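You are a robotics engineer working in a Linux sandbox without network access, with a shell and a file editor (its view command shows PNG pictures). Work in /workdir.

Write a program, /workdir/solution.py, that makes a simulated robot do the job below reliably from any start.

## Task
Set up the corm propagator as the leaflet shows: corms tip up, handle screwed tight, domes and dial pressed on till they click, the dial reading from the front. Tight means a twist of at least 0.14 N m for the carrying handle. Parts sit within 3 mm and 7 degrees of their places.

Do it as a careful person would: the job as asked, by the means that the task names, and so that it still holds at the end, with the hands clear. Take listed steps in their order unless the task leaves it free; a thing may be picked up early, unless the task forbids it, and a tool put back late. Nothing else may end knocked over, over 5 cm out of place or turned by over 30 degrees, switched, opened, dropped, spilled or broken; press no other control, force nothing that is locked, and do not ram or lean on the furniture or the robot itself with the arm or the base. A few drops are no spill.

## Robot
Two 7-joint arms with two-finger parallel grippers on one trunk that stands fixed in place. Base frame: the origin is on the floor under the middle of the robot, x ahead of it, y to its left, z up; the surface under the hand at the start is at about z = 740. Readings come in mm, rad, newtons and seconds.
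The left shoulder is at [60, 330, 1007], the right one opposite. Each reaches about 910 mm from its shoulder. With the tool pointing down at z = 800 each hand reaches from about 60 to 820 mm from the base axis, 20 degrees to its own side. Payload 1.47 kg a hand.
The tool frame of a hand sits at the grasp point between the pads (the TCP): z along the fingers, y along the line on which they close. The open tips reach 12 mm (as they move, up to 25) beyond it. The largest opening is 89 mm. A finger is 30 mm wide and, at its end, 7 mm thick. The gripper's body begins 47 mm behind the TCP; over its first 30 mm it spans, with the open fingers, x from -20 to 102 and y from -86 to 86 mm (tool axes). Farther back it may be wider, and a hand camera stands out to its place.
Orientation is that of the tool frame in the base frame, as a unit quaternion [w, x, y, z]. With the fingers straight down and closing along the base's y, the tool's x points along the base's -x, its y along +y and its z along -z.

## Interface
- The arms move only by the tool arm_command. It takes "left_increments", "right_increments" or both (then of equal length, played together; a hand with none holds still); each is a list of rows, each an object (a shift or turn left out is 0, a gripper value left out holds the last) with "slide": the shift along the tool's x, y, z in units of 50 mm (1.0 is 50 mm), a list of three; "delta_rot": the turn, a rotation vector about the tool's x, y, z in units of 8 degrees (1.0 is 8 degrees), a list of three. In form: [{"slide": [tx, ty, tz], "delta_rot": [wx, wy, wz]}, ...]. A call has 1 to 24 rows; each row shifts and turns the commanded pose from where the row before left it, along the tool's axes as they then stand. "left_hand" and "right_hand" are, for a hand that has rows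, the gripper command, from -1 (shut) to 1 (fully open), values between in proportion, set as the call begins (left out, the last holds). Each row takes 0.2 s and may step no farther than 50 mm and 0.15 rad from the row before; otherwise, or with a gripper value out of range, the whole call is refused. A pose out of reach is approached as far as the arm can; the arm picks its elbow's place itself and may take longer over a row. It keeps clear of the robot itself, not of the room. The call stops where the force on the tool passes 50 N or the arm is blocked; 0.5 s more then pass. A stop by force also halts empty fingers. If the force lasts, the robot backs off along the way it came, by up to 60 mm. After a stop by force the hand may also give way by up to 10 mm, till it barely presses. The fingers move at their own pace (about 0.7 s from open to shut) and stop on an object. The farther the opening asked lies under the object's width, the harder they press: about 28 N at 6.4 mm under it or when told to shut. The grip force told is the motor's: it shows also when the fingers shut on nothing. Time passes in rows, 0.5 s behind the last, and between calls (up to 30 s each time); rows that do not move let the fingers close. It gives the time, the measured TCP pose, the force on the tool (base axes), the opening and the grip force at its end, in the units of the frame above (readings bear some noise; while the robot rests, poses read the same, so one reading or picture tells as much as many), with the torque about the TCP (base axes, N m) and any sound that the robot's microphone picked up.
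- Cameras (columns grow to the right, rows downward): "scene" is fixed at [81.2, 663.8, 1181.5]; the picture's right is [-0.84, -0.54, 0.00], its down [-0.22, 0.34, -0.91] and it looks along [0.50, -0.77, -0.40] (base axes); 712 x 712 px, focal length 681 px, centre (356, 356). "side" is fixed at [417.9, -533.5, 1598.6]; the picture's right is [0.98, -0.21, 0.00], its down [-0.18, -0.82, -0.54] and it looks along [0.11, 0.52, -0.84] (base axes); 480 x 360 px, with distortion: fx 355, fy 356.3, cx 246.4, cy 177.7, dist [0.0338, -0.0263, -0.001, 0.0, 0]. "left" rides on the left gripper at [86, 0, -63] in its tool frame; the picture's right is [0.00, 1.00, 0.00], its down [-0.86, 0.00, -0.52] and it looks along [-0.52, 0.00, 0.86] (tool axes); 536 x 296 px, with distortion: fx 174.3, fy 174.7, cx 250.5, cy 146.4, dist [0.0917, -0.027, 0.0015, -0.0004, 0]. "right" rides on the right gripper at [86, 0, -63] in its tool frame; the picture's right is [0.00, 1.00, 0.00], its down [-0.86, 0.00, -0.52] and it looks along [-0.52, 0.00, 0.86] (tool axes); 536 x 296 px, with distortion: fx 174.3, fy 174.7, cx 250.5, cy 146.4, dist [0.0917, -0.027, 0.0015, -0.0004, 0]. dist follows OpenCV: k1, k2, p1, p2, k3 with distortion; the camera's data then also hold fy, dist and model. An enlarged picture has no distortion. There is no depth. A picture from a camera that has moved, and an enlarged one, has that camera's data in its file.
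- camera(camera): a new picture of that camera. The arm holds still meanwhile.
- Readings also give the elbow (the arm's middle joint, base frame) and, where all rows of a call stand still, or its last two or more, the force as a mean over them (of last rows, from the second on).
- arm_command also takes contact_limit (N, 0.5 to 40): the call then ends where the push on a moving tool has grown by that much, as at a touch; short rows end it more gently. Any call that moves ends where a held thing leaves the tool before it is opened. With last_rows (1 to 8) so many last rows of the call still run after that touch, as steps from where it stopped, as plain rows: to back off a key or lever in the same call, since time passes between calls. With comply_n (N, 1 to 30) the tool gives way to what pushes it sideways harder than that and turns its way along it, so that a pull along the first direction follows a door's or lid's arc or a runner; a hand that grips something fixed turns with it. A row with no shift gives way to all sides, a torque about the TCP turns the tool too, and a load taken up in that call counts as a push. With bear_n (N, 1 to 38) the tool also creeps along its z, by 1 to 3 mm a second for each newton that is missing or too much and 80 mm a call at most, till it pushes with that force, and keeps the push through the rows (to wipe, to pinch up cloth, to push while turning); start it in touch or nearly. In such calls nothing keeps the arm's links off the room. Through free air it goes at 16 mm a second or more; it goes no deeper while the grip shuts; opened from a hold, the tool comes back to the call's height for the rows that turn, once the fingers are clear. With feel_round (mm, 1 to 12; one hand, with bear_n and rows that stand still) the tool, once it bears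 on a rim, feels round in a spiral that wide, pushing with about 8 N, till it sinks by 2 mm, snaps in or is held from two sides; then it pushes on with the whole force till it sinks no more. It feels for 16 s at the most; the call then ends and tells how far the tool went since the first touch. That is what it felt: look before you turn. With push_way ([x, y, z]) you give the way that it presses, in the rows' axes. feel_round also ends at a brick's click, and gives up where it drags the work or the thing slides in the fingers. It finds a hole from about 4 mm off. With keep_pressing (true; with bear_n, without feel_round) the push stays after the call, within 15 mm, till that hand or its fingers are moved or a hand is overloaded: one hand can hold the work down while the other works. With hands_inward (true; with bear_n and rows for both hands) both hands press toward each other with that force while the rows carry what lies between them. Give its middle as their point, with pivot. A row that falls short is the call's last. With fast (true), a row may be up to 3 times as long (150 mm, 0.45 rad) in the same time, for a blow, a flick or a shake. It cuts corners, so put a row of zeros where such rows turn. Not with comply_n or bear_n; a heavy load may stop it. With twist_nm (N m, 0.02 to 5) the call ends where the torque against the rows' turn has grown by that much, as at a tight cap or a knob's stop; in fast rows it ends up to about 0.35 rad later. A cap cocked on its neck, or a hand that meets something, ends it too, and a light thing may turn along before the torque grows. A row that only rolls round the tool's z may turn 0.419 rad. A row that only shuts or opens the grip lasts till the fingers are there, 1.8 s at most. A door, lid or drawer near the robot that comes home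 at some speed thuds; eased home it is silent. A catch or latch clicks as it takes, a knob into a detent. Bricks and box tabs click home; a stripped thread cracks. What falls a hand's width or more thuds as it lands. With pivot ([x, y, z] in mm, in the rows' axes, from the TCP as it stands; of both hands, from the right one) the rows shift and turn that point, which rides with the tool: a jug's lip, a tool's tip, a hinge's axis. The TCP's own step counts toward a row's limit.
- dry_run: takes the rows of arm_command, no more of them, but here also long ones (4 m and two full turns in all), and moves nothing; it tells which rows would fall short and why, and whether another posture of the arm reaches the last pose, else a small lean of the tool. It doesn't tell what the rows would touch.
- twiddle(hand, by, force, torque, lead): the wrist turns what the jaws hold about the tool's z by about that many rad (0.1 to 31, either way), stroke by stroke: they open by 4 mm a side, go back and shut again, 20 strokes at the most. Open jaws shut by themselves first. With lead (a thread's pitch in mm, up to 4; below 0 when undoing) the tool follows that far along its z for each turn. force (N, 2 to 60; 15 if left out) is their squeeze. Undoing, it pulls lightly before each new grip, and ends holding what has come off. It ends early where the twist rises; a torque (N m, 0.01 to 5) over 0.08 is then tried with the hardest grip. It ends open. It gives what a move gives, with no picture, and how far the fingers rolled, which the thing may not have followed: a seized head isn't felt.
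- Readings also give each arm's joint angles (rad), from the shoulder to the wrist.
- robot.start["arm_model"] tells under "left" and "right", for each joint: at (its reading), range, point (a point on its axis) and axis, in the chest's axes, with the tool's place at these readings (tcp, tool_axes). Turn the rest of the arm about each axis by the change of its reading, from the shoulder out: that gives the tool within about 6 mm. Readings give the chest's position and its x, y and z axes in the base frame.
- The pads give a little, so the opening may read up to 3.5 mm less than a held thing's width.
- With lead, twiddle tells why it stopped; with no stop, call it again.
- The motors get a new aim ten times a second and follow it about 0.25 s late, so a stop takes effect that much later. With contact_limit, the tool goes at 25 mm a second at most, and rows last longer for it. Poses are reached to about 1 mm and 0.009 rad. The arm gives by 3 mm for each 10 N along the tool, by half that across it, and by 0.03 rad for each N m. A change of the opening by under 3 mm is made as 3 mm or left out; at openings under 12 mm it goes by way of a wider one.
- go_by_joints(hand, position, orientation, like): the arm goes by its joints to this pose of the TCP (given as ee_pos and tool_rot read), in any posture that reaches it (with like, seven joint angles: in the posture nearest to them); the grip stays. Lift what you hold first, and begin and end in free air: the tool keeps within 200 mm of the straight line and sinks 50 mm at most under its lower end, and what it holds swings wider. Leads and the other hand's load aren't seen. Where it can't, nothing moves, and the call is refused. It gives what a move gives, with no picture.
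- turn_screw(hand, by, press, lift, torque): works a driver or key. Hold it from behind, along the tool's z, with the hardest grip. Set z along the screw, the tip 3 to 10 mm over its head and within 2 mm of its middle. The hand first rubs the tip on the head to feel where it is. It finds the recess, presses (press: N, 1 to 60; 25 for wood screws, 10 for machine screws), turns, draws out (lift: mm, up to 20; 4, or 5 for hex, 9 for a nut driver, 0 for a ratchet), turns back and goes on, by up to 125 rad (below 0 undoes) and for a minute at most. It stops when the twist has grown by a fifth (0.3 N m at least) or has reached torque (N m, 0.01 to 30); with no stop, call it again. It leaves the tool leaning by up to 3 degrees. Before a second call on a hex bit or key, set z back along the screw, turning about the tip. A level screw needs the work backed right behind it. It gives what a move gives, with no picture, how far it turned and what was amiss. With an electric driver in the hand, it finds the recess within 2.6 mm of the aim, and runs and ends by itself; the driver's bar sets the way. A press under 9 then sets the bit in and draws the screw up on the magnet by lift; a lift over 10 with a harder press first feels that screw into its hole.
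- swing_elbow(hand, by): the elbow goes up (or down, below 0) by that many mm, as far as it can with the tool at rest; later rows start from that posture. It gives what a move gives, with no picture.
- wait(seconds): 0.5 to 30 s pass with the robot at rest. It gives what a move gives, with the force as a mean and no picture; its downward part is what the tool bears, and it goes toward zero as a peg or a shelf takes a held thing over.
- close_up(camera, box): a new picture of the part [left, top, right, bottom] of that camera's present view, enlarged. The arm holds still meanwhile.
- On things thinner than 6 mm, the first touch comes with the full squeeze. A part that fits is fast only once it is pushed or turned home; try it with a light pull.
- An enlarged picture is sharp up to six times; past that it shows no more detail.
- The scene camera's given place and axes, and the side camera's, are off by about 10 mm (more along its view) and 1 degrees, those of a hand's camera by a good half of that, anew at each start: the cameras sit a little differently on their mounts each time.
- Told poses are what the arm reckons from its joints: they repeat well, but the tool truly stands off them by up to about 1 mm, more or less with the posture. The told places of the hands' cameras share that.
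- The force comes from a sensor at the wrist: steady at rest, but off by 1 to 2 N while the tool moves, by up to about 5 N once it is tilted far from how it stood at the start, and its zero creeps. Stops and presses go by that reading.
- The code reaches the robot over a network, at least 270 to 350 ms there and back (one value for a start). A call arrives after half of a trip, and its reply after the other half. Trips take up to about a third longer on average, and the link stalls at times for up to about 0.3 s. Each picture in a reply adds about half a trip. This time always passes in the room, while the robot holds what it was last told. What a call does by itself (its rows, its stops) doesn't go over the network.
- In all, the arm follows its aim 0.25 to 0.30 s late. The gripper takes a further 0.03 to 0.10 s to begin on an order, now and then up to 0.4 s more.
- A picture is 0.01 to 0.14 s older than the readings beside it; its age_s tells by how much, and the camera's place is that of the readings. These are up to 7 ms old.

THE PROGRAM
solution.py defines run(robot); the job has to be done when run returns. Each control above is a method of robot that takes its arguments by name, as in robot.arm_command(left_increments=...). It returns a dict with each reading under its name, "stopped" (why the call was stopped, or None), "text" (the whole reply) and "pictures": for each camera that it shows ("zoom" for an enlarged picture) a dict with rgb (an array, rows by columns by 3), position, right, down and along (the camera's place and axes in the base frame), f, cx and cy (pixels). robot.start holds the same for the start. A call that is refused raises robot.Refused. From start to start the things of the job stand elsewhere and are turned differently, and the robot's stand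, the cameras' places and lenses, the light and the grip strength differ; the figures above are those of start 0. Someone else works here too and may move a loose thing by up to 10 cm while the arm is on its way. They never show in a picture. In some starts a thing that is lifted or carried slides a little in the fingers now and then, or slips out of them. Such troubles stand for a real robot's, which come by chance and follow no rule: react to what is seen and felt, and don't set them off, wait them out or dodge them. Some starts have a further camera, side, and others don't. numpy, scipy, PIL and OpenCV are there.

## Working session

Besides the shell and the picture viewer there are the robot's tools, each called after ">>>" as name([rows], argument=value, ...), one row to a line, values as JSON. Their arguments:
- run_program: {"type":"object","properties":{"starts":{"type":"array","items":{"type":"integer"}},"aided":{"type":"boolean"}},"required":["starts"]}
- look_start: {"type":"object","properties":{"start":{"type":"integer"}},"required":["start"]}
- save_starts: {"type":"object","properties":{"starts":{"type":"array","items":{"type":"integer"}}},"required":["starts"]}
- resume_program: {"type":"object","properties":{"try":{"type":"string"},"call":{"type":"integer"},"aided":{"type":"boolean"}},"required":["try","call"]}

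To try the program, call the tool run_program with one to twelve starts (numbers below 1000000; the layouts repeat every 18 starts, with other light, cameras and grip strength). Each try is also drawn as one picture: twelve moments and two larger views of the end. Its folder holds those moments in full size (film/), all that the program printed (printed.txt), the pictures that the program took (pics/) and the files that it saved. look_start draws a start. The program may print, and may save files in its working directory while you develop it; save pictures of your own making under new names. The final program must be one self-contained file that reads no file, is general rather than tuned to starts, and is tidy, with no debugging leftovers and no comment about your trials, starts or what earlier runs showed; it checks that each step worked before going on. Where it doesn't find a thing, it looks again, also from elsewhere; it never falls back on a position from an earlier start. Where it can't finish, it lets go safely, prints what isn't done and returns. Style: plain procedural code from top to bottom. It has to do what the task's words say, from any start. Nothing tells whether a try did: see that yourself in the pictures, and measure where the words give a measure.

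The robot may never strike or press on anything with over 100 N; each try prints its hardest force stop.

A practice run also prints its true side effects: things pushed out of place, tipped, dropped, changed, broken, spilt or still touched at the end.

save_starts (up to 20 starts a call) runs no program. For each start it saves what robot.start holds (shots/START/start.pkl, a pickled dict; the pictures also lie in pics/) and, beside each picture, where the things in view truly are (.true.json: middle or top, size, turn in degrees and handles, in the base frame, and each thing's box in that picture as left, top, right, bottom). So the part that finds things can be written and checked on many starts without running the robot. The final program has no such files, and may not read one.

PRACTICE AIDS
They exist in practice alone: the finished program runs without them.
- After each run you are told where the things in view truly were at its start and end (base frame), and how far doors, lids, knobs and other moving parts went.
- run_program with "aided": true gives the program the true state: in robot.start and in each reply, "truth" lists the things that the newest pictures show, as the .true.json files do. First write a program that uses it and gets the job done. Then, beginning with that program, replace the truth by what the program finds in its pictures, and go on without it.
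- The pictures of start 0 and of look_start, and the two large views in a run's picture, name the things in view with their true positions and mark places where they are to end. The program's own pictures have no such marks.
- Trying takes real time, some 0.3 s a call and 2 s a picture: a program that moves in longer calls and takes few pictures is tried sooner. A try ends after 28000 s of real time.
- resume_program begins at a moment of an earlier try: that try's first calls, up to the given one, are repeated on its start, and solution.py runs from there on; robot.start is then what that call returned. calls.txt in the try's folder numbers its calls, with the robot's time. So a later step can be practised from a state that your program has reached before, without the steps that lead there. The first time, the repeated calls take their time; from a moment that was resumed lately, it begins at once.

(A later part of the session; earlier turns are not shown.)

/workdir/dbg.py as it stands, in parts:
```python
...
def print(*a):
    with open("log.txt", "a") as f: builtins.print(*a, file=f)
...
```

View /workdir/v/l2.png

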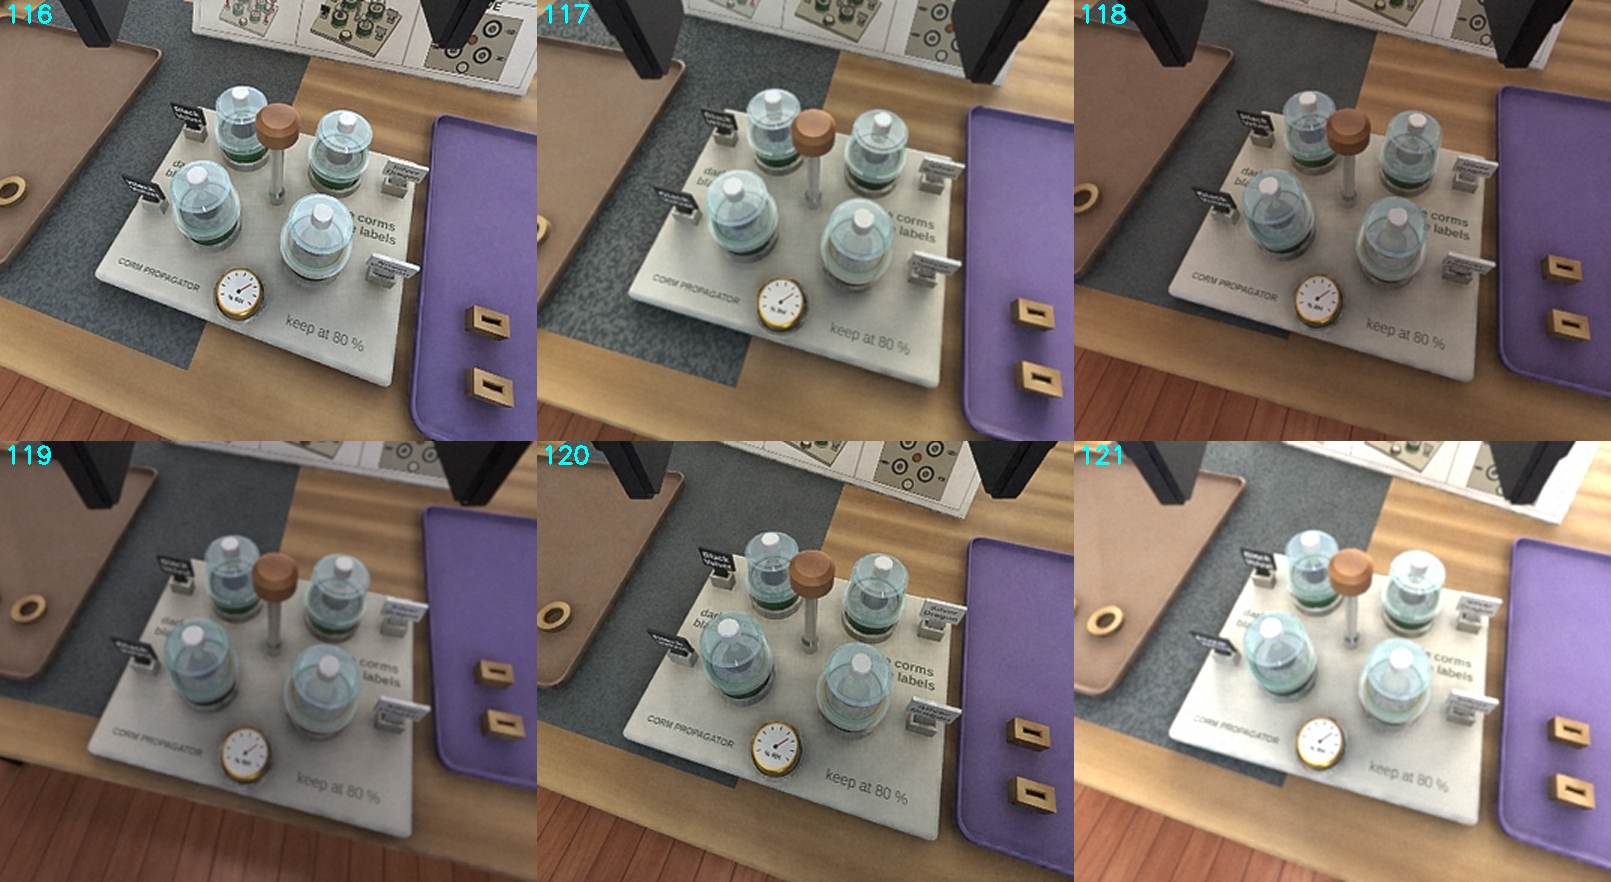

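View /workdir/runs/064_start120/film.png

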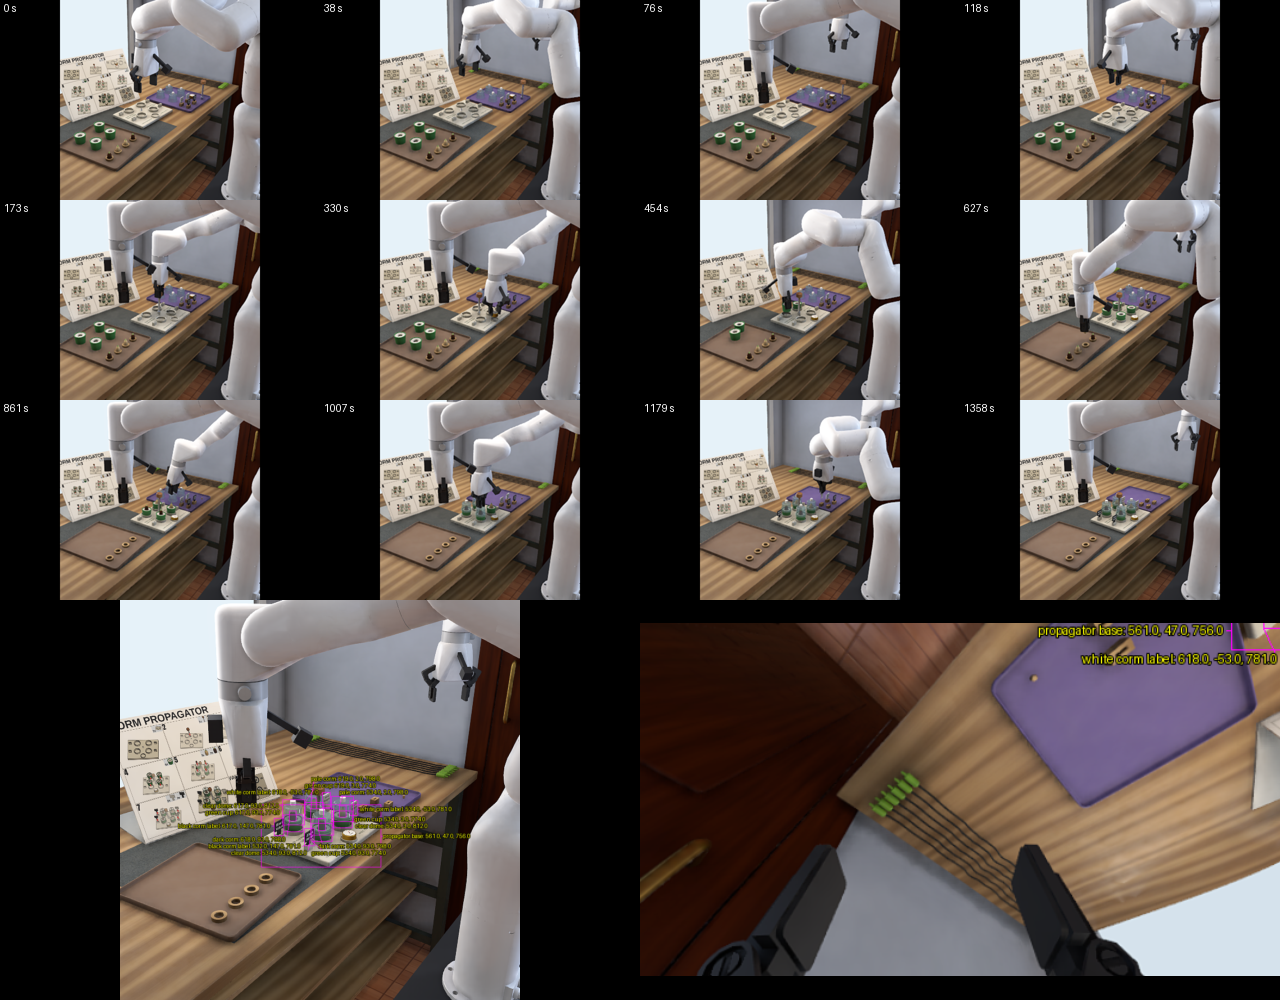

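```bash
cd /workdir && python3 - <<'E'
def load(r):
    return [(int(l.split()[0]),float(l.split()[1]),l.split()[3]) for l in open(f'runs/{r}/calls.txt')]
c=load('064_start120')
prev=0
s=''
for n,t,k in c:
    if n>260: s+=f"{n}:{ {'arm_command':'a','close_up':'C','go_by_joints':'J'}.get(k,k)}{t-prev:.1f} "
    prev=t
print(s)
E
cat p3_move.py; grep -h -o "stops so far.*" -r runs/06*/*.txt | sort | uniq -c | head
```

```text
261:a2.2 262:a2.2 263:a5.7 264:a1.4 265:C0.4 266:C1.7 267:a1.7 268:a1.7 269:a1.5 270:a3.9 271:a1.6 272:a1.7 273:a2.0 274:C0.4 275:a2.6 276:J3.0 277:a1.5 278:C0.4 279:a3.3 280:a2.7 281:C0.3 282:a2.1 283:a1.5 284:a1.5 285:a1.5 286:a1.5 287:a2.9 288:a1.8 289:a1.8 290:a2.1 291:a2.3 292:a5.5 293:C0.3 294:C1.8 295:a1.8 296:a1.7 297:a1.6 298:a1.5 299:a1.5 300:a1.6 301:a3.5 302:a1.6 303:a1.6 304:a2.2 305:C0.4 306:a2.7 307:J4.6 308:a1.5 309:C0.4 310:a3.2 311:a2.8 312:C0.4 313:a2.1 314:a1.5 315:a1.6 316:a1.5 317:a1.4 318:a1.6 319:a3.0 320:a1.8 321:a1.7 322:a2.1 323:a2.3 324:a5.7 325:a5.1 326:a4.0 327:C0.4 328:C1.8 329:a1.8 330:a1.7 331:a1.5 332:a1.5 333:a3.8 334:a1.5 335:a1.8 336:a2.1 337:C0.4 338:a2.6 339:J2.1 340:a1.5 341:C0.4 342:a3.4 343:a2.8 344:C0.4 345:a2.1 346:a1.5 347:a1.5 348:a2.9 349:a1.7 350:a1.7 351:a2.0 352:a2.3 353:a5.3 354:C0.4 355:C1.5 356:a1.8 357:a1.8 358:a1.6 359:a1.4 360:a3.8 361:a1.5 362:a1.7 363:a2.1 364:C0.3 365:a2.6 366:J2.9 367:a1.5 368:J2.5 369:a2.4 370:C0.4 371:a5.0 372:a2.5 373:C0.3 374:a2.2 375:a1.5 376:a1.6 377:a1.4 378:a2.9 379:a1.7 380:a1.7 381:a2.1 382:a2.4 383:a4.3 384:C0.5 385:C1.5 386:a2.3 387:a2.6 388:a2.9 389:a3.7 390:a1.4 391:a1.8 392:a2.1 393:C0.3 394:a2.4 395:J2.5 396:a1.4 397:C0.5 398:J4.1 399:a1.5 400:a2.5 401:C0.4 402:a2.2 403:a1.5 404:a1.4 405:a1.5 406:a3.0 407:a1.8 408:a1.6 409:a2.1 410:a2.4 411:a4.2 412:C0.3 413:C1.5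 414:a2.4 415:a2.6 416:a1.5 417:a1.5 418:a1.5 419:a3.2 420:a3.7 421:a1.5 422:a1.7 423:a2.1 424:C0.4 425:a2.5 426:J2.5 427:a1.5 428:C0.5 429:a4.3 430:a2.6 431:C0.3 432:a2.3 433:a1.6 434:a1.5 435:a2.9 436:a1.8 437:a1.7 438:a2.1 439:a2.5 440:a5.5 441:C0.3 442:C1.9 443:a2.4 444:a2.7 445:a1.5 446:a3.1 447:a3.7 448:a1.5 449:a1.7 450:a2.2 451:C0.4 452:a2.4 453:J2.3 454:a1.5 455:C0.5 456:J4.1 457:a1.5 458:a2.5 459:C0.3 460:a2.4 461:a1.5 462:a1.5 463:a1.4 464:a1.5 465:a2.8 466:a1.9 467:a1.8 468:a2.1 469:a2.3 470:a4.1 471:C0.3 472:C2.1 473:a3.8 474:a2.6 475:a1.5 476:a2.7 477:a3.7 478:a1.5 479:a1.7 480:a2.0 481:C0.5 482:a2.4 483:J2.2 484:a1.5 485:C0.4 486:J3.1 487:J3.0 488:a1.7 489:a2.5 490:C0.4 491:a3.5 492:a1.5 493:a1.5 494:a1.5 495:a1.6 496:a1.5 497:a2.9 498:a1.9 499:a1.8 500:a2.1 501:a2.0 502:a5.7 503:a3.4 504:C0.3 505:C1.4 506:a2.2 507:a1.6 508:a1.6 509:a4.4 510:a1.5 511:a1.7 512:a2.1 513:C0.4 514:a3.3 515:J2.7 516:a1.4 517:J2.6 518:a2.3 519:C0.3 520:J3.7 521:J3.2 522:a1.5 523:a2.5 524:C0.4 525:a3.6 526:a1.5 527:a1.5 528:a1.5 529:a2.9 530:a1.7 531:a1.7 532:a2.2 533:a1.5 534:a2.5 535:a2.0 536:C0.4 537:C1.4 538:a2.2 539:a1.7 540:a1.5 541:a1.5 542:a1.4 543:a1.5 544:a2.8 545:a1.9 546:a1.5 547:a2.1 548:a1.5 549:C0.4 550:C1.5 551:a2.2 552:a1.7 553:a1.5 554:a5.0 555:a1.5 556:a1.7 557:a2.1 558:C0.4 559:a2.9 560:J3.0 561:a1.5 562:J2.7 563:a1.5 564:C0.5 565:J4.2 566:a1.6 567:a2.5 568:C0.3 569:a3.6 570:a1.6 571:a2.9 572:a1.7 573:a1.7 574:a2.1 575:a2.1 576:a5.7 577:a1.1 578:a3.3 579:C0.4 580:C1.5 581:a2.2 582:a1.7 583:a4.7 584:a1.4 585:a1.7 586:a2.2 587:C0.3 588:a3.1 589:J3.2 590:a1.5 591:C0.3 592:J3.1 593:a2.1 594:a2.5 595:C0.4 596:a3.6 597:a1.4 598:a1.6 599:a2.9 600:a1.7 601:a1.7 602:a2.1 603:a1.6 604:a3.0 605:a2.0 606:C0.4 607:C1.5 608:a2.2 609:a1.6 610:a1.5 611:a1.5 612:a4.5 613:a1.6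 614:a1.6 615:a2.1 616:C0.4 617:a3.2 618:J3.0 619:a1.4 620:a1.5 621:C0.4 622:J4.7 623:a1.5 


# ---------------------------------------------------------------- arms
def orient(yaw, tilt):
    """Tool pointing down, its camera side turned away from 'yaw', its fingers leant toward it by 'tilt'."""
    return Rot.from_euler("ZY", [yaw, -tilt], degrees=True).as_matrix() @ np.diag([-1.0, 1.0, -1.0])


def shoulder(hand):
    return np.array([60.0, 330.0 * SIDE[hand], 1007.0])


def heading(hand, p):
    return np.degrees(np.arctan2(p[1] - shoulder(hand)[1], p[0] - shoulder(hand)[0]))


def wrist_yaw(hand, p, yaw):
    """The same yaw, give or take whole turns, as the wrist would reach it at p."""
    middle = heading(hand, p) + 180 * SIDE[hand]
    return middle + wrap(yaw - middle)


def stretch(hand, p, R):
    """How far upper arm and forearm have to span for this pose; they can span 648 mm."""
    way = shoulder(hand) - p + 269 * R[:, 2]
    along = way @ R[:, 2]
    return np.hypot(along, np.linalg.norm(way - along * R[:, 2]) - 76)


def within_reach(hand, p, R, span=635):
    p = np.array(p, float)
    for _ in range(200):
        if stretch(hand, p, R) > span:
            p[:2] += 2 * unit((shoulder(hand) - p)[:2])
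    return p


def note(reply):
    for hand, arm in ARMS.items():
        w, x, y, z = reply[hand + "_tool_rot"]
        arm.update(p=np.array(reply[hand + "_ee_pos"], float), R=Rot.from_quat([x, y, z, w]).as_matrix(),
                   gap=reply[hand + "_finger_gap"], force=np.array(reply[hand + "_ft_force"], float),
                   joints=reply[hand + "_joint angles"])
    STATE["reply"] = reply
    trace(reply)  #dbg
    return reply


def take_aim_from_reading(hand):
    arm = ARMS[hand]
    yaw = np.degrees(np.arctan2(-arm["R"][0, 1], arm["R"][1, 1]))
    rough = heading(hand, arm["p"]) + SIDE[hand] * (np.degrees(arm["joints"][6]) + 180)
    rough = arm.get("yaw", rough) if abs(wrap(yaw - arm.get("yaw", yaw))) < 5 else rough
    z = turn(-yaw) @ arm["R"][:, 2]
    arm.update(aim=arm["p"].copy(), aim_R=arm["R"].copy(), yaw=rough + wrap(yaw - rough),
               tilt=np.degrees(np.arctan2(z[0], -z[2])))


def lost(hand):
    """Whether a part that was held has left the fingers."""
    return "held" in ARMS[hand] and ARMS[hand]["gap"] < 1.5


def follow(hand, poses, gap=None, step=45.0, **options):
    """Leads the hand in straight lines through poses (x, y, z, yaw, tilt)."""
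    arm = ARMS[hand]
    way = [np.r_[arm["aim"], arm["yaw"], arm["tilt"]]]
    for pose in poses:
        change = pose - way[-1]
        count = np.ceil(max(1, np.linalg.norm(change[:3]) / step, np.linalg.norm(change[3:]) / 7.5))
        way += list(np.linspace(way[-1], pose, int(count) + 1)[1:])
    rows, p, R = [], arm["aim"], arm["aim_R"]
    for pose in way[1:]:
        rotation = Rot.from_matrix(R.T @ orient(*pose[3:])).as_rotvec(degrees=True)
        rows.append({"slide": ((pose[:3] - p) @ R / 50).tolist(), "delta_rot": (rotation / 8).tolist()})
        p, R = pose[:3], orient(*pose[3:])
    rows += [{}, {}]
    if gap is not None:
        options[hand + "_hand"] = float(np.clip(2 * gap / OPEN - 1, -1, 1))
    for first in range(0, len(rows), 24):
        reply = note(STATE["robot"].arm_command(**{hand + "_increments": rows[first:first + 24]}, **options))
        if reply["stopped"] or "out of reach" in reply["text"] or lost(hand):
            take_aim_from_reading(hand)
            return reply
    arm.update(aim=p, aim_R=R, yaw=way[-1][3], tilt=way[-1][4])
    if "bear_n" in options:
        take_aim_from_reading(hand)
    return reply


def move(hand, p=None, yaw=None, tilt=None, gap=None, **options):
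    """Goes straight to a pose; what is left out stays as it is."""
    arm = ARMS[hand]
    pose = np.r_[arm["aim"] if p is None else p,
                 arm["yaw"] if yaw is None else yaw,
                 arm["tilt"] if tilt is None else tilt]
    return follow(hand, [pose], gap, **options)


def swing(hand, p, yaw, tilt):
    """Goes by the joints to a pose high over the table and ends with the elbow up, if the arm can."""
    side, ahead = SIDE[hand], heading(hand, p)
    like = [np.radians(-side * ahead), 0, 0, 1.9, 0, 1.3, np.radians(side * (yaw - ahead) - 180)]
    x, y, z, w = Rot.from_matrix(orient(yaw, tilt)).as_quat()
    try:
        note(STATE["robot"].go_by_joints(hand=hand, position=p.tolist(), orientation=[w, x, y, z], like=like))
    except STATE["robot"].Refused:
        print("SWING REFUSED", hand, p.round(), yaw, tilt, ARMS[hand]["p"], ARMS[hand]["joints"])  #dbg
        return
    ARMS[hand].pop("yaw")
    take_aim_from_reading(hand)
    st(hand, "swing %s" % (ARMS[hand]["p"] - p).round(1))  #dbg


def settle(hand, p, point=(0, 0, 0), **options):
    """Brings a point of the tool to p, and trims the aim till the readings show it there."""
    arm = ARMS[hand]
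    for attempt in range(5):
        miss = p - to_world(arm, point)
        if attempt and np.linalg.norm(miss * (1, 1, 0.5)) < 0.3 + 0.1 * attempt:
            break
        aim = p - arm["aim_R"] @ point
        if attempt:
            arm["aim"] = aim - miss * (1.0 if attempt == 1 else 0.7)
        if move(hand, aim, **options)["stopped"]:
            return False
    return True


def tool(hand):
    return {"kind": "hand", "p": ARMS[hand]["p"], "R": ARMS[hand]["R"], "gap": ARMS[hand]["gap"]}


def hand_view(hand, view):
    """A view from a hand's camera, set where the calibration says the camera really sits."""
    arm = ARMS[hand]
    return dict(view, p=to_world(arm, arm["mount"]["p"]), R=arm["R"] @ arm["mount"]["R"],
                hands=[tool(hand)], white=arm["white"])


def ball(p, size):
    return p + size / 2 * unit(np.indices((3, 3, 3)).reshape(3, -1).T - 1.0)


def look(hand, P):
    """An enlarged picture that takes in these points."""
    lens = hand_view(hand, ARMS[hand]["lens"])
    frame = np.array(lens["rgb"].shape[1::-1])
    uv = np.clip(project(lens, P), 0, frame)
    half = frame * np.clip((np.ptp(uv, axis=0) / frame).max(), 1 / 6, 0.98) / 2
    middle = np.clip((uv.min(0) + uv.max(0)) / 2, half, frame - half)
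    reply = STATE["robot"].close_up(camera=hand, box=np.r_[middle - half, middle + half].tolist())
    DBG["truth"] = reply.get("truth")  #dbg
    return hand_view(hand, make_view(reply["pictures"]["zoom"]))


def begin(robot):
    if RESUME: return restore(robot, RESUME)  #dbg
    STATE["robot"] = robot
    note(robot.start)
    for hand, arm in ARMS.items():
        take_aim_from_reading(hand)
        lens = make_view(robot.start["pictures"][hand])
        arm.update(lens=lens, white=np.ones(3), mount={"p": to_local(arm, lens["p"]), "R": arm["R"].T @ lens["R"]})
```

```bash
cd /workdir && cat > solution.py <<'E'
def run(robot):
    print(robot.start["text"])
    for c in ("scene", "right", "left"):
        robot.camera(camera=c)
E
cat p4_plan.py
```

```text
# ---------------------------------------------------------------- keeping clear
# The hand camera's line of sight to the grip while the hand hovers, in the tool frame.
SIGHT = np.linspace((86, 0, -88), (35, 0, -15), 10)


def seated():
    return [placed(STATE["base"], part) for part in STATE["seated"]]


def is_seated(kind, spot):
    return any(part["kind"] == kind and np.allclose(part["p"][:2], spot[:2]) for part in STATE["seated"])


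def loose():
    return sum(STATE["loose"].values(), [])


def carried(hand):
    return placed(ARMS[hand], ARMS[hand]["held"])


def columns(but=None):
    """All that stands on the table as upright cylinders (x, y, top, radius), except at one spot.
    The first one is for the leaflet behind the trays."""
    found = [(STATE["leaflet"] + 9000, 0, 1100, 9000)]
    built = [STATE["base"]] + seated() if STATE["base"] else []
    for thing in list(STATE["trays"].values()) + STATE["stands"] + loose() + built:
        found += [tuple(to_world(thing, c[:3])) + (c[3],) for c in COLUMNS[thing["kind"]]]
    found = np.array(found)
    return found if but is None else found[np.linalg.norm(found[:, :2] - but[:2], axis=1) > 17]


def hand_points(gap, held=None):
    """Points all over the gripper and what it holds, in the tool frame."""
    points = []
    for middle, half in hand_boxes(gap):
        ticks = [np.linspace(-h, h, int(h / 5) + 2) for h in half[:2]] + [[half[2], max(-half[2], half[2] - 20)]]
        points.append(middle + np.stack(np.meshgrid(*ticks), -1).reshape(-1, 3))
    for x, y, top, radius in COLUMNS[held["kind"]] if held else []:
        points += [to_world(held, disc(z, radius, 12) + (x, y, 0)) for z in (0, top)]
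    return np.vstack(points)


def gaps(points, p, R, things):
    """How far each point of the hand lies beside each of the columns near it, and how far over it."""
    things = things[np.linalg.norm(things[:, :2] - p[:2], axis=1) - things[:, 3] < 230]
    P = (points @ R.T + p)[:, None]
    return np.hypot(P[..., 0] - things[:, 0], P[..., 1] - things[:, 1]) - things[:, 3], P[..., 2] - things[:, 2]


def clearance(points, p, R, things):
    return np.min(np.maximum(*gaps(points, p, R, things)), initial=99)


def shaft(hand, p, yaw, tilt, z):
    """Poses straight up from p to the height z, drawn toward the shoulder where the arm falls short."""
    heights = np.linspace(p[2], z, int(abs(z - p[2]) / 25) + 2)
    return [np.r_[within_reach(hand, np.r_[p[:2], h], orient(yaw, tilt), 641), yaw, tilt] for h in heights]


def rise(hand, by, **options):
    arm = ARMS[hand]
    return follow(hand, shaft(hand, arm["aim"], arm["yaw"], arm["tilt"], arm["aim"][2] + by)[1:], **options)


def route(hand, end, points):
    """Poses across to the end pose that run no higher than it takes to clear everything.
    A held part goes round high things rather than over them, and keeps off the table's edge."""
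    arm, things, ways = ARMS[hand], columns(), []
    start = np.r_[arm["aim"], arm["yaw"], arm["tilt"]]
    level, length = max(start[2], end[2]), np.linalg.norm((end - start)[:2])
    for detour in range(-150, 151, 30) if arm.get("held") and length > 150 else [0]:
        share = np.linspace(0, 1, int(max((length + abs(detour)) / 20, np.abs(end - start)[3:].max() / 7)) + 2)[:, None]
        way = start + share * (end - start)
        way[:, :3] += detour * np.minimum(1, 2 - 4 * abs(share - 0.5)) * unit(np.cross(UP, (end - start)[:3]))
        for pose in way:
            beside, over = gaps(points, pose[:3], orient(*pose[3:]), things)
            pose[2] = max(level, min(pose[2] + 12 - np.min(over[beside < 12], initial=99), HIGH))
        z = ndimage.maximum_filter1d(way[:, 2], 3)
        way[:, 2] = np.minimum(np.maximum.accumulate(z), np.maximum.accumulate(z[::-1])[::-1])
        reached = np.array([np.r_[within_reach(hand, pose[:3], orient(*pose[3:]), 641), pose[3:]] for pose in way])
        risk = way[:, 2] + 0.6 * np.maximum(STATE["edge"] + 130 - way[:, 0], 0)
        ways.append((risk.mean() + abs(detour) * (0.05 + np.abs(reached - way).max()), reached))
    return min(ways, key=lambda way: way[0])[1]


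def travel(hand, p, yaw, tilt, gap=None):
    """Goes up, across and down to a pose; an empty hand goes far ways by its joints.
    Tells whether it got there, with what it held."""
    arm, p = ARMS[hand], np.array(p, float)
    yaw, held = wrist_yaw(hand, p, yaw), arm.get("held")
    if stretch(hand, p, orient(yaw, tilt)) > 643:
        print("OUT OF REACH", hand, p.round(), yaw, tilt)  #dbg
        return False
    if np.linalg.norm(np.r_[p - arm["aim"], yaw - arm["yaw"], tilt - arm["tilt"]]) < 8:
        return not move(hand, p, yaw, tilt, gap)["stopped"] and not lost(hand)
    far = abs(yaw - arm["yaw"]) > 60 or np.linalg.norm((p - arm["aim"])[:2]) > 200
    if not held and (far or abs(arm["joints"][2]) > 0.8):
        high = HIGH + 130 * ("held" in ARMS[OTHER[hand]])
        if arm["aim"][2] < high - 1 and rise(hand, high - arm["aim"][2])["stopped"]:
            return False
        swing(hand, within_reach(hand, np.r_[p[:2], max(p[2], high)], orient(yaw, tilt)), yaw, tilt)
    across = route(hand, np.r_[p, yaw, tilt], hand_points(max(arm["gap"], gap or 0), held))
    if held: print("route", across[::3, :3].round().astype(int).tolist())  #dbg
    up = shaft(hand, arm["aim"], arm["yaw"], arm["tilt"], across[0, 2])
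    down = shaft(hand, p, yaw, tilt, across[-1, 2])[::-1]
    legs = ((up, {}), (across, {"gap": gap}), (down, {"contact_limit": 8} if held else {}))
    for poses, options in legs:
        if options.get("gap") or np.linalg.norm(poses[-1] - np.r_[arm["aim"], arm["yaw"], arm["tilt"]]) > 0.5:
            reply = follow(hand, poses[1:], step=25 if held else 45, **options)
            st(hand, "travel")  #dbg
            if reply["stopped"] or lost(hand):
                return False
    return True


def park(hand):
    p = np.array([460, 430 * SIDE[hand], 1020.0])
    if np.linalg.norm(ARMS[hand]["p"] - p) > 20:
        travel(hand, p, 45 * SIDE[hand], 0)


def use(hand):
    """Makes room for this hand, unless the other one holds a part out to it."""
    if "held" not in ARMS[OTHER[hand]]:
        park(OTHER[hand])


def grip_point(thing, yaw, tilt):
    """Where the TCP goes to hold a thing that stands upright."""
    tips, width, _ = GRIPS[thing["kind"]]
    lean = np.sin(np.radians(tilt))
    return thing["p"] + turn(yaw) @ (20 * lean, 0, tips + 15 * abs(lean)) - tip_z(width) * orient(yaw, tilt)[:, 2]


def strain(hand, p, yaw, tilt):
    """How near a pose is to the limits of the arm and its wrist; 99 if it is beyond them."""
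    span = stretch(hand, p + 45 * UP, orient(yaw, tilt))
    roll = SIDE[hand] * (wrist_yaw(hand, p, yaw) - heading(hand, p)) - 180
    if span > 640 or abs(roll) > 165:
        return 99
    return 0.25 * max(span - 605, 0) + 0.2 * max(abs(roll) - 155, 0) + 0.01 * (roll + 180)


def comfort(hand, thing, yaw, tilt, points, things):
    """How good a pose for taking or leaving a thing is; below -50 it can't be used."""
    p, R = grip_point(thing, yaw, tilt), orient(yaw, tilt)
    if strain(hand, p, yaw, tilt) == 99:
        return -99
    space = clearance(points, p, R, things)
    blind = 0.4 * np.clip(12 - clearance(SIGHT, p, R, things), 0, 20)
    return min(space, 14) - strain(hand, p, yaw, tilt) - blind - 99 * (space < 1.5)


def plan(parts, goal):
    """The hand, part, yaw, tilt and yaw at the goal that make the easiest move there."""
    kind, best = goal["kind"], (-50, None)
    points, at_goal = hand_points(GRIPS[kind][2]), columns(goal["p"])
    for hand in ARMS:
        for tilt in [0] if kind == "handle" else [0, 5, -5, 10, -10, 15, -15, 20, -20, 25, -25, 30, -30]:
            if 28 - 0.5 * abs(tilt) < best[0]:
                break
            yaws = yaw_of(goal["R"]) + np.arange(0, 360, 180 if kind == "label" else 10)
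            if kind == "handle":
                yaws = np.array([heading(hand, goal["p"]) - 22])
            ends = np.array([comfort(hand, goal, yaw, tilt, points, at_goal) for yaw in yaws])
            for part in parts if ends.max() > -50 else []:
                at_part = columns(part["p"])
                own = yaw_of(part["R"]) + np.arange(0, 360, 180 if kind == "label" else 10)
                starts = np.array([comfort(hand, part, yaw, tilt, points, at_part) for yaw in own])
                turned = {"dial": 99, "label": 6}.get(kind, 0) * (1 - np.eye(len(own), len(yaws)))
                score = starts[:, None] + ends - 0.5 * abs(tilt) - turned
                i, j = np.unravel_index(score.argmax(), score.shape)
                if score[i, j] > best[0]:
                    best = (score[i, j], (hand, part, own[i], tilt, yaws[j]))
    print("plan", kind, round(best[0], 1), best[1] and (best[1][0], best[1][1]["p"].round(), np.round(best[1][2:])))  #dbg
    return best[1]
```

>>> resume_program(try="064_start120", call=577)

```text
start 120: the program ran to its end; ended at 1268 s after 3 calls; force stops 1, the hardest at 50 N; side effects: prop label c is still touched; picture: runs/065_start120/film.png
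truly, at the start (base frame, mm): propagator base middle [656.0, 66.0, 756.0], turned -93.0 degrees; green cup middle [619.0, 422.0, 762.0], turned -84.0 degrees; dark corm middle [524.0, 445.0, 761.0], turned -84.0 degrees; black corm label middle [510.0, -135.0, 769.0], turned -90.0 degrees; green cup middle [628.0, 332.0, 762.0], turned -84.0 degrees; pale corm middle [529.0, 394.0, 761.0], turned -84.0 degrees; white corm label middle [553.0, -135.0, 769.0], turned -90.0 degrees; green cup middle [701.0, 430.0, 762.0], turned -84.0 degrees; dark corm middle [539.0, 290.0, 761.0], turned -84.0 degrees; black corm label middle [510.0, -200.0, 769.0], turned -90.0 degrees; green cup middle [708.0, 317.0, 762.0], turned 99.0 degrees; pale corm middle [534.0, 342.0, 761.0], turned -84.0 degrees; white corm label middle [553.0, -200.0, 769.0], turned -90.0 degrees; clear dome middle [627.0, -165.0, 770.0], turned -90.0 degrees; clear dome middle [627.0, -255.0, 770.0], turned -90.0 degrees; clear dome middle [710.0, -165.0, 770.0], turned -90.0 degrees
truly, at the end (base frame, mm): propagator base middle [561.0, 47.0, 756.0], turned -90.0 degrees; green cup middle [617.0, 93.0, 774.0], turned 46.0 degrees; dark corm middle [534.0, 93.0, 798.0], turned -64.0 degrees; black corm label middle [617.0, 147.0, 781.0], turned -90.0 degrees; green cup middle [534.0, 3.0, 774.0], turned -124.0 degrees; pale corm middle [534.0, 2.0, 798.0], turned -132.0 degrees; white corm label middle [618.0, -53.0, 781.0], turned -90.0 degrees; green cup middle [619.0, 3.0, 774.0], turned 6.0 degrees; dark corm middle [618.0, 93.0, 798.0], turned 56.0 degrees; black corm label middle [535.0, 148.0, 863.0], turned -90.0 degrees; green cup middle [534.0, 93.0, 774.0], turned 159.0 degrees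; pale corm middle [619.0, 2.0, 798.0], turned -4.0 degrees; white corm label middle [553.0, -200.0, 769.0], turned -90.0 degrees; clear dome middle [617.0, 93.0, 812.0], turned -70.0 degrees; clear dome middle [534.0, 93.0, 812.0], turned -81.0 degrees; clear dome middle [534.0, 3.0, 812.0], turned -70.0 degrees
time_s: 1266.3
left_ee_pos: [460.3, 429.9, 1019.8]
left_tool_rot: [0.002, -0.382, 0.924, 0.002]
left_ft_force: [0.0, 0.4, 0.2]
left_mean force: [-0.02, 0.27, 0.2]
left_torque: [-0.07, 0.0, 0.02]
left_finger_gap: 16.7
left_gripper_force: 0.1
left_joint angles: [-0.005, -0.227, -0.215, 2.124, -0.056, 1.237, -2.555]
left_elbow: [43.9, 340.9, 1304.1]
right_ee_pos: [534.7, 146.9, 896.8]
right_tool_rot: [0.002, 0.705, 0.709, 0.003]
right_ft_force: [0.5, 0.0, -0.4]
right_mean force: [0.39, -0.03, -0.32]
right_torque: [-0.01, 0.06, -0.02]
right_finger_gap: 2.9
right_gripper_force: 25.7
right_joint angles: [0.799, 0.794, -0.017, 1.089, 0.009, 1.251, -0.791]
right_elbow: [231.9, -154.0, 1175.1]
right joints allow a turn about the tool's z of: [4.189, -2.443]
chest position: [0.2, -0.1, 1007.2]
chest axes: [[1.0, 0.0, 0.0], [0.0, 1.0, 0.0], [0.0, 0.0, 1.0]]
stops so far: 1, the hardest at 50 N
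```

```bash
cd /workdir && cat > solution.py <<'E'
def run(robot):
    print([l for l in robot.start["text"].split("\n") if "stop" in l or "press" in l or "heard" in l or "_ee_pos" in l or "ft_force" in l])
E
cat p6_base.py; sed -n 1,143p p5_look.py
```

```text
# ---------------------------------------------------------------- setting the base straight
def base_at(middle, yaw):
    """The base with the middle of its plate at that spot."""
    return {"kind": "base", "p": np.r_[middle[:2], TABLE] + turn(yaw) @ (0, 15, 0), "R": turn(yaw)}


def way_home():
    """Poses that lead the base, between the trays, to the table's edge with its front toward the robot."""
    base, trays = STATE["base"], STATE["trays"].values()
    edge = max(STATE["edge"], 350)
    ys = np.arange(*sorted(tray["p"][1] for tray in trays), 2)

    def space(P):
        return min(distance(tray, P).min() for tray in trays)

    plate = rectangle((0, -15, 2), 120, 97.5, step=15)[:, :3]
    x = max(edge + 106, min(edge + 175, 560))
    spare = np.array([space(to_world(base_at((x, y), -90), plate)) for y in ys])
    home = (x, min(ys[spare >= min(spare.max(), 14)], key=abs), -90)
    yaw = -90 + wrap(yaw_of(base["R"]) + 90)
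    stops = [np.r_[to_world(base, (0, -15, 0))[:2], yaw], home]
    if abs(yaw + 90) > 12:
        spot = max(((x, y) for x in edge + np.arange(130, 200, 10) for y in ys), key=lambda q: space(np.r_[q, TABLE + 8]))
        stops[1:1] = [spot + (yaw,), spot + (-90,)]
        print("turning room", space(np.r_[spot, TABLE + 8]) - 153)  #dbg
    way = [stops[0]]
    for a, b in zip(np.array(stops), np.array(stops[1:])):
        way += list(np.linspace(a, b, int(np.linalg.norm((b - a) * (1, 1, 2)) / 12) + 2)[1:])
    return np.array(way)


def slot_grip(pose, slot, flip, tilt):
    """TCP and yaw for holding the base by a label slot; pose is the plate's middle and its yaw."""
    yaw = pose[2] + flip
    return grip_point({"kind": "slot", "p": to_world(base_at(pose, pose[2]), slot)}, yaw, tilt), yaw


def drag_base(way):
    """Slides the base along the way, as far as one grip on an empty label slot will do."""
    print("base from", way[0].round(1), "to", way[-1].round(1), len(way))  #dbg
    options, points = [], hand_points(GRIPS["slot"][2])
    empty = [slot for slot in SLOTS if not is_seated("label", slot)]
    for hand, slot, flip, tilt in product(ARMS, empty, (0, 180), (0, 15, -15)):
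        grips = [slot_grip(pose, slot, flip, tilt) for pose in way]
        whole = wrist_yaw(hand, *grips[0]) - grips[0][1]
        spans = [stretch(hand, p + 40 * UP, orient(yaw, tilt)) for p, yaw in grips]
        rolls = [abs(yaw + whole - heading(hand, p) - 180 * SIDE[hand]) for p, yaw in grips]
        count = int(np.argmax(np.r_[(np.array(spans) > 635) | (np.array(rolls) > 162), True]))
        things = columns(to_world(STATE["base"], slot))
        if count > 1 and clearance(points, grips[0][0], orient(grips[0][1], tilt), things) > 4:
            options.append((count - max(spans[:count]) / 1000 - abs(tilt) / 20, count, hand, slot, flip, tilt))
    if not options:
        raise RuntimeError("the base is out of reach")
    _, count, hand, slot, flip, tilt = max(options, key=lambda option: option[0])
    print("drag", count, hand, slot, flip, tilt)  #dbg
    arm = ARMS[hand]
    use(hand)
    p, yaw = slot_grip(way[0], slot, flip, tilt)
    travel(hand, p + 45 * UP, yaw, tilt, GRIPS["slot"][2])
    if see_base(hand, to_world(STATE["base"], slot)):
        start = np.r_[to_world(STATE["base"], (0, -15, 0))[:2], way[0, 2] + wrap(yaw_of(STATE["base"]["R"]) - way[0, 2])]
        p, yaw = slot_grip(start, slot, flip, tilt)
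        whole = wrist_yaw(hand, p, yaw) - yaw
        move(hand, p + 25 * UP, yaw + whole)
        if not move(hand, p, step=4, contact_limit=6)["stopped"]:
            move(hand, gap=0)
            st(hand, "slot shut")  #dbg
            if abs(arm["gap"] - GRIPS["slot"][1]) < 2.5:
                grips = [slot_grip(pose, slot, flip, tilt) for pose in way[1:count]]
                leads = np.clip(np.diff(way[:count, 2]), -5, 5)  # the slot twists a little in the fingers
                follow(hand, [np.r_[p, yaw + whole + lead, tilt] for (p, yaw), lead in zip(grips, leads)])
                st(hand, "dragged")  #dbg
                STATE["base"] = base_at(way[count - 1], way[count - 1, 2])
        move(hand, gap=GRIPS["slot"][2])
        rise(hand, 40)
    find_base(hand)


def set_base(leeway):
    """Slides the base home, unless it is there within that many mm and half as many degrees."""
    for _ in range(6):
        way = way_home()
        if all(np.abs(way[-1] - way[0]) < leeway * np.array([1, 1, 0.5])):
            return
        drag_base(way)
    raise RuntimeError("the base couldn't be set straight")


def see_base(hand, spot):
    """Takes a close look at the base round a spot, and tells whether it is about where it was."""
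    view = look(hand, ball(spot, 160))
    base = fit_base(STATE["base"], view, (4, 4, 0.7, 0, 0, 1.5), (5, 3, 2, 1.2, 0.8))
    show("base", view, [base], [carried(hand)] if ARMS[hand].get("held") else []); print("see", fmt(base), "moved", (base["p"] - STATE["base"]["p"]).round(1))  #dbg
    if base["match"] > 0.53:
        STATE["base"] = base
    return base["match"] > 0.53


# ---------------------------------------------------------------- looking round
KIT = {"brown tray": {"cup": 4, "dark corm": 2, "pale corm": 2},
       "purple tray": {"dial": 1, "handle": 1, "dome": 4, "white label": 2, "black label": 2}}
NEAR_HAND = {"brown tray": "left", "purple tray": "right"}
LEAST_SCORE = {"cup": 0.45, "dial": 0.55, "handle": 0.4, "dome": 0.48, "corm": 0.27, "label": 0.2}
# Turn of the hand, and how far it stands back and up, for a first look and for further ones.
VIEWPOINTS = [(20, 110, 255), (50, 110, 255), (25, 60, 215), (80, 100, 290)]
# How far edges are sought, round by round, in fitting the base from a rough guess.
FROM_AFAR = (7, 4, 2.5, 1.5, 4, 2.5, 2.5, 1.5)


def look_from(hand, target, aside, back, height, tilt=12):
    yaw = heading(hand, target) + SIDE[hand] * aside
    p = within_reach(hand, target + turn(yaw) @ (-back, 0, height), orient(yaw, tilt), 625)
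    travel(hand, p, yaw, tilt, None if "held" in ARMS[hand] else OPEN)


def match_fingers(hand, picture):
    """Shifts the camera's mount till the fingers are where the picture shows them; tells if they match."""
    arm, origin = ARMS[hand], dict(picture["hands"][0], p=np.zeros(3), R=np.eye(3))
    view, E = dict(picture, **arm["mount"]), outline(origin, None)[::2]
    shifts = 2.0 * (np.indices((17, 17, 33)).reshape(3, -1).T - (8, 8, 16)) @ view["R"].T
    score = edge_score(view, evidence(view, view["f"] / 100)[0], shifts[:, None] + E[:, :3], E[:, 3:6])
    fingers = max((fit(dict(origin, p=shift), [view], (8, 8, 8, 0, 0, 0.7), (4, 2.5, 1.5, 0.8))
                   for shift in shifts[np.argsort(-score)[:10]]), key=lambda f: f["match"])
    if fingers["match"] > 0.8:
        arm["mount"] = {"p": to_local(fingers, view["p"]), "R": fingers["R"].T @ view["R"]}
    show("fingers", dict(picture, **arm["mount"]), [dict(origin, match=fingers["match"])]); print(hand, "mount", arm["mount"]["p"].round(2), "%.2f" % fingers["match"])  #dbg
    return fingers["match"] > 0.8


def fit_base(base, view, spread, reaches):
    """Fits the base together with the parts that sit on it."""
    held = [carried(hand) for hand in ARMS if ARMS[hand].get("held")]
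    base = fit(dict(base, parts=STATE["seated"]), [view], spread, reaches, held)
    return dict(base, R=turn(yaw_of(base["R"])))


def spot_base(view, middle, half):
    """The base, if the picture shows it within 'half' of 'middle'."""
    found = search(view, "base", np.r_[middle[:2], TABLE], (half, half), 6, [turn(a) for a in range(0, 360, 5)], 3)
    fits = [fit_base(base, view, (10, 10, 3, 0, 0, 5), FROM_AFAR) for base in found]
    base = max(fits, key=lambda b: b["match"] * b["score"])
    show("spot", view, [base]); print("spot", [(round(float(b["score"]), 2), round(b["match"], 2)) for b in fits], fmt(base))  #dbg
    return base if base["match"] > (0.55 if base["score"] > 0.25 else 0.75) else None


def calibrate(hand):
    """Finds out how the hand's camera sits: its place from the fingers, its lean from the level base."""
    arm, middle = ARMS[hand], np.array([640, 30, TABLE])
    for aside, _, _ in VIEWPOINTS:
        pictures = []
        for back, height in ((260, 300), (150, 290)):
            look_from(hand, middle, aside, back, height, 0)
            pictures.append(look(hand, to_world(arm, ball(0, 105))))
        fingers = dict(pictures[0], rgb=np.max([view["rgb"] for view in pictures], 0))
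        if not match_fingers(hand, fingers):
            continue
        base = spot_base(look(hand, ball(middle, 500)), middle, 220)
        if not base:
            continue
        look_from(hand, base["p"], aside, 50, 190, 5)
        view = look(hand, to_world(base, rectangle((0, -15, 25), 115, 90)[:, :3]))
        for reaches in ((7, 4, 2.5, 1.5, 1), (3, 1.5, 1), (1.5, 1)):
            base = fit(base, [view], (10, 10, 10, 1, 1, 3), reaches)
            level = Rot.align_vectors([UP], [base["R"][:, 2]])[0].as_matrix()
            arm["mount"]["R"] = arm["R"].T @ level @ view["R"]
            match_fingers(hand, fingers)
            before, view = view, hand_view(hand, view)
            base = dict(base, p=to_world(view, to_local(before, base["p"])), R=view["R"] @ before["R"].T @ base["R"])
        show("cal", view, [base]); print("cal", fmt(base))  #dbg
        if base["match"] > 0.7:
            uv = project(view, to_world(base, disc(PLATE, 78, 60)))
            white = np.median([sample(view["rgb"][..., k], uv[in_picture(view, uv)]) for k in range(3)], 1)
            arm["white"] = white / white.mean()
            STATE["base"] = dict(base, R=turn(yaw_of(base["R"])))
            return
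    raise RuntimeError("the base wasn't found, or the %s camera couldn't be set by it" % hand)


def find_tray(name):
    hand = NEAR_HAND[name]
    middle = np.array([STATE["base"]["p"][0] - 30, STATE["base"]["p"][1] + 290 * SIDE[hand], TABLE])
    for aside, _, _ in VIEWPOINTS:
        look_from(hand, middle, aside, 130, 310, 0)
        view = look(hand, ball(middle, 600))
        tray = search(view, name, middle, (160, 140), 6, [turn(a) for a in range(-24, 25, 4)], 1)[0]
        tray = fit(tray, [view], (10, 10, 0, 0, 0, 5), (8, 5, 3, 2))
        show("tray", view, [tray]); print(name, fmt(tray), tray["score"], table_edge(view, tray))  #dbg
        if tray["score"] > 0.5 and tray["match"] > 0.6:
            STATE["trays"][name], STATE["edge"] = tray, min(STATE["edge"], table_edge(view, tray))
            STATE["leaflet"] = max(tray["p"][0] for tray in STATE["trays"].values()) + TRAY[0] + 25
            return
    raise RuntimeError("the %s wasn't found" % name)


def left_to_seat(tray_name):
    return {name: count - sum(part["name"] == name for part in STATE["seated"]) for name, count in KIT[tray_name].items()}


def survey(tray_name, viewpoint):
    """Looks over a tray and notes the loose parts that stand there."""
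    hand, tray = NEAR_HAND[tray_name], STATE["trays"][tray_name]
    use(hand)
    look_from(hand, tray["p"], *viewpoint)
    half = np.add(TRAY, -10 if viewpoint == VIEWPOINTS[0] else 60)
    view = look(hand, to_world(tray, [(i * half[0], j * half[1], z) for i, j in CORNERS for z in (0, 50)]))
    wanted, guesses, found = left_to_seat(tray_name), [], []
    for name in filter(wanted.get, wanted):
        turns = [turn(a - 90) for a in ((-20, 0, 20) if "label" in name else (0,))]
        guesses += search(view, name, tray["p"] + 4 * UP, half + 5, 3, turns, wanted[name] + 3)
    for part in sorted(guesses, key=lambda guess: -guess["score"]):
        if not wanted[part["name"]] or part["score"] < LEAST_SCORE[part["kind"]]:
            continue
        sight = part["p"] + 15 * UP + np.arange(-150, 150, 4)[:, None] * unit(part["p"] + 15 * UP - view["p"])
        part = fit(part, [view], (4, 4, 0, 0, 0, 10 * (part["kind"] == "label")), (3, 2, 1.5))
        if part["match"] > 0.4 and all(distance(other, sight).min() > 1 for other in found + seated()):
            found.append(read_dial(view, part) if part["kind"] == "dial" else part)
            wanted[part["name"]] -= 1
    show("survey", view, found)  #dbg
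    print("    missing", {k: v for k, v in wanted.items() if v}) if any(wanted.values()) else 0  #dbg
    print("    weak", [(p["name"], p["p"].round().tolist(), round(float(p["score"]), 2)) for p in found if p["score"] < 1.2 * LEAST_SCORE[p["kind"]]]) if any(p["score"] < 1.2 * LEAST_SCORE[p["kind"]] for p in found) else 0  #dbg
    for part in STATE["loose"].get(tray_name, []):
        if wanted[part["name"]] and all(np.linalg.norm(part["p"] - other["p"]) > 15 for other in found):
            found.append(dict(part, unseen=True))
    STATE["loose"][tray_name] = found


def find_base(hand):
    """Looks for the base again, round where it was last seen."""
    use(hand)
    for aside, _, _ in VIEWPOINTS:
        look_from(hand, STATE["base"]["p"], aside, 60, 260, 5)
        view = look(hand, ball(STATE["base"]["p"], 380))
        base = fit_base(STATE["base"], view, (10, 10, 0.5, 0, 0, 5), FROM_AFAR)
        show("refind", view, [base]); print("refind", fmt(base))  #dbg
        base = base if base["match"] > 0.62 else spot_base(view, STATE["base"]["p"], 130)
        if base:
            STATE["base"] = base
            return
    raise RuntimeError("the base wasn't found again")
```

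>>> resume_program(try="064_start120", call=120)

```text
start 120: the program ran to its end; ended at 347 s after 0 calls; force stops 1, the hardest at 50 N; side effects: none; picture: runs/066_start120/film.png
truly, at the start (base frame, mm): propagator base middle [656.0, 66.0, 756.0], turned -93.0 degrees; green cup middle [619.0, 422.0, 762.0], turned -84.0 degrees; dark corm middle [524.0, 445.0, 761.0], turned -84.0 degrees; black corm label middle [510.0, -135.0, 769.0], turned -90.0 degrees; green cup middle [628.0, 332.0, 762.0], turned -84.0 degrees; pale corm middle [529.0, 394.0, 761.0], turned -84.0 degrees; white corm label middle [553.0, -135.0, 769.0], turned -90.0 degrees; green cup middle [701.0, 430.0, 762.0], turned -84.0 degrees; dark corm middle [539.0, 290.0, 761.0], turned -84.0 degrees; black corm label middle [510.0, -200.0, 769.0], turned -90.0 degrees; green cup middle [708.0, 317.0, 762.0], turned 99.0 degrees; pale corm middle [534.0, 342.0, 761.0], turned -84.0 degrees; white corm label middle [553.0, -200.0, 769.0], turned -90.0 degrees; clear dome middle [627.0, -165.0, 770.0], turned -90.0 degrees; clear dome middle [627.0, -255.0, 770.0], turned -90.0 degrees; clear dome middle [710.0, -165.0, 770.0], turned -90.0 degrees
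truly, at the end (base frame, mm): propagator base middle [561.0, 47.0, 756.0], turned -90.0 degrees; green cup middle [619.0, 422.0, 762.0], turned -84.0 degrees; dark corm middle [524.0, 445.0, 761.0], turned -84.0 degrees; black corm label middle [510.0, -135.0, 769.0], turned -90.0 degrees; green cup middle [628.0, 332.0, 762.0], turned -84.0 degrees; pale corm middle [529.0, 394.0, 761.0], turned -84.0 degrees; white corm label middle [553.0, -135.0, 769.0], turned -90.0 degrees; green cup middle [701.0, 430.0, 762.0], turned -84.0 degrees; dark corm middle [539.0, 290.0, 761.0], turned -84.0 degrees; black corm label middle [510.0, -200.0, 769.0], turned -90.0 degrees; green cup middle [708.0, 317.0, 762.0], turned 99.0 degrees; pale corm middle [534.0, 342.0, 761.0], turned -84.0 degrees; white corm label middle [553.0, -200.0, 769.0], turned -90.0 degrees; clear dome middle [627.0, -165.0, 770.0], turned -90.0 degrees; clear dome middle [627.0, -255.0, 770.0], turned -90.0 degrees; clear dome middle [710.0, -165.0, 770.0], turned -90.0 degrees
['left_ee_pos: [460.9, 428.7, 1020.3]', 'left_ft_force: [0.1, 0.4, 0.1]', 'right_ee_pos: [486.4, 45.1, 980.4]', 'right_ft_force: [0.0, 0.0, 0.5]', 'stops so far: 1, the hardest at 50 N']
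```

>>> resume_program(try="064_start120", call=84)

```text
start 120: the program ran to its end; ended at 186 s after 0 calls; force stops 1, the hardest at 50 N; side effects: prop handle is still touched; picture: runs/067_start120/film.png
truly, at the start (base frame, mm): propagator base middle [656.0, 66.0, 756.0], turned -93.0 degrees; green cup middle [619.0, 422.0, 762.0], turned -84.0 degrees; dark corm middle [524.0, 445.0, 761.0], turned -84.0 degrees; black corm label middle [510.0, -135.0, 769.0], turned -90.0 degrees; green cup middle [628.0, 332.0, 762.0], turned -84.0 degrees; pale corm middle [529.0, 394.0, 761.0], turned -84.0 degrees; white corm label middle [553.0, -135.0, 769.0], turned -90.0 degrees; green cup middle [701.0, 430.0, 762.0], turned -84.0 degrees; dark corm middle [539.0, 290.0, 761.0], turned -84.0 degrees; black corm label middle [510.0, -200.0, 769.0], turned -90.0 degrees; green cup middle [708.0, 317.0, 762.0], turned 99.0 degrees; pale corm middle [534.0, 342.0, 761.0], turned -84.0 degrees; white corm label middle [553.0, -200.0, 769.0], turned -90.0 degrees; clear dome middle [627.0, -165.0, 770.0], turned -90.0 degrees; clear dome middle [627.0, -255.0, 770.0], turned -90.0 degrees; clear dome middle [710.0, -165.0, 770.0], turned -90.0 degrees
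truly, at the end (base frame, mm): propagator base middle [561.0, 47.0, 756.0], turned -89.0 degrees; green cup middle [619.0, 422.0, 762.0], turned -84.0 degrees; dark corm middle [524.0, 445.0, 761.0], turned -84.0 degrees; black corm label middle [510.0, -135.0, 769.0], turned -90.0 degrees; green cup middle [628.0, 332.0, 762.0], turned -84.0 degrees; pale corm middle [529.0, 394.0, 761.0], turned -84.0 degrees; white corm label middle [553.0, -135.0, 769.0], turned -90.0 degrees; green cup middle [701.0, 430.0, 762.0], turned -84.0 degrees; dark corm middle [539.0, 290.0, 761.0], turned -84.0 degrees; black corm label middle [510.0, -200.0, 769.0], turned -90.0 degrees; green cup middle [708.0, 317.0, 762.0], turned 99.0 degrees; pale corm middle [534.0, 342.0, 761.0], turned -84.0 degrees; white corm label middle [553.0, -200.0, 769.0], turned -90.0 degrees; clear dome middle [627.0, -165.0, 770.0], turned -90.0 degrees; clear dome middle [627.0, -255.0, 770.0], turned -90.0 degrees; clear dome middle [710.0, -165.0, 770.0], turned -90.0 degrees
['left_ee_pos: [460.9, 428.7, 1020.3]', 'left_ft_force: [0.1, 0.3, 0.0]', 'right_ee_pos: [576.0, 47.6, 877.6]', 'right_ft_force: [-0.1, 0.2, 3.1]', 'stops so far: 1, the hardest at 50 N']
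```

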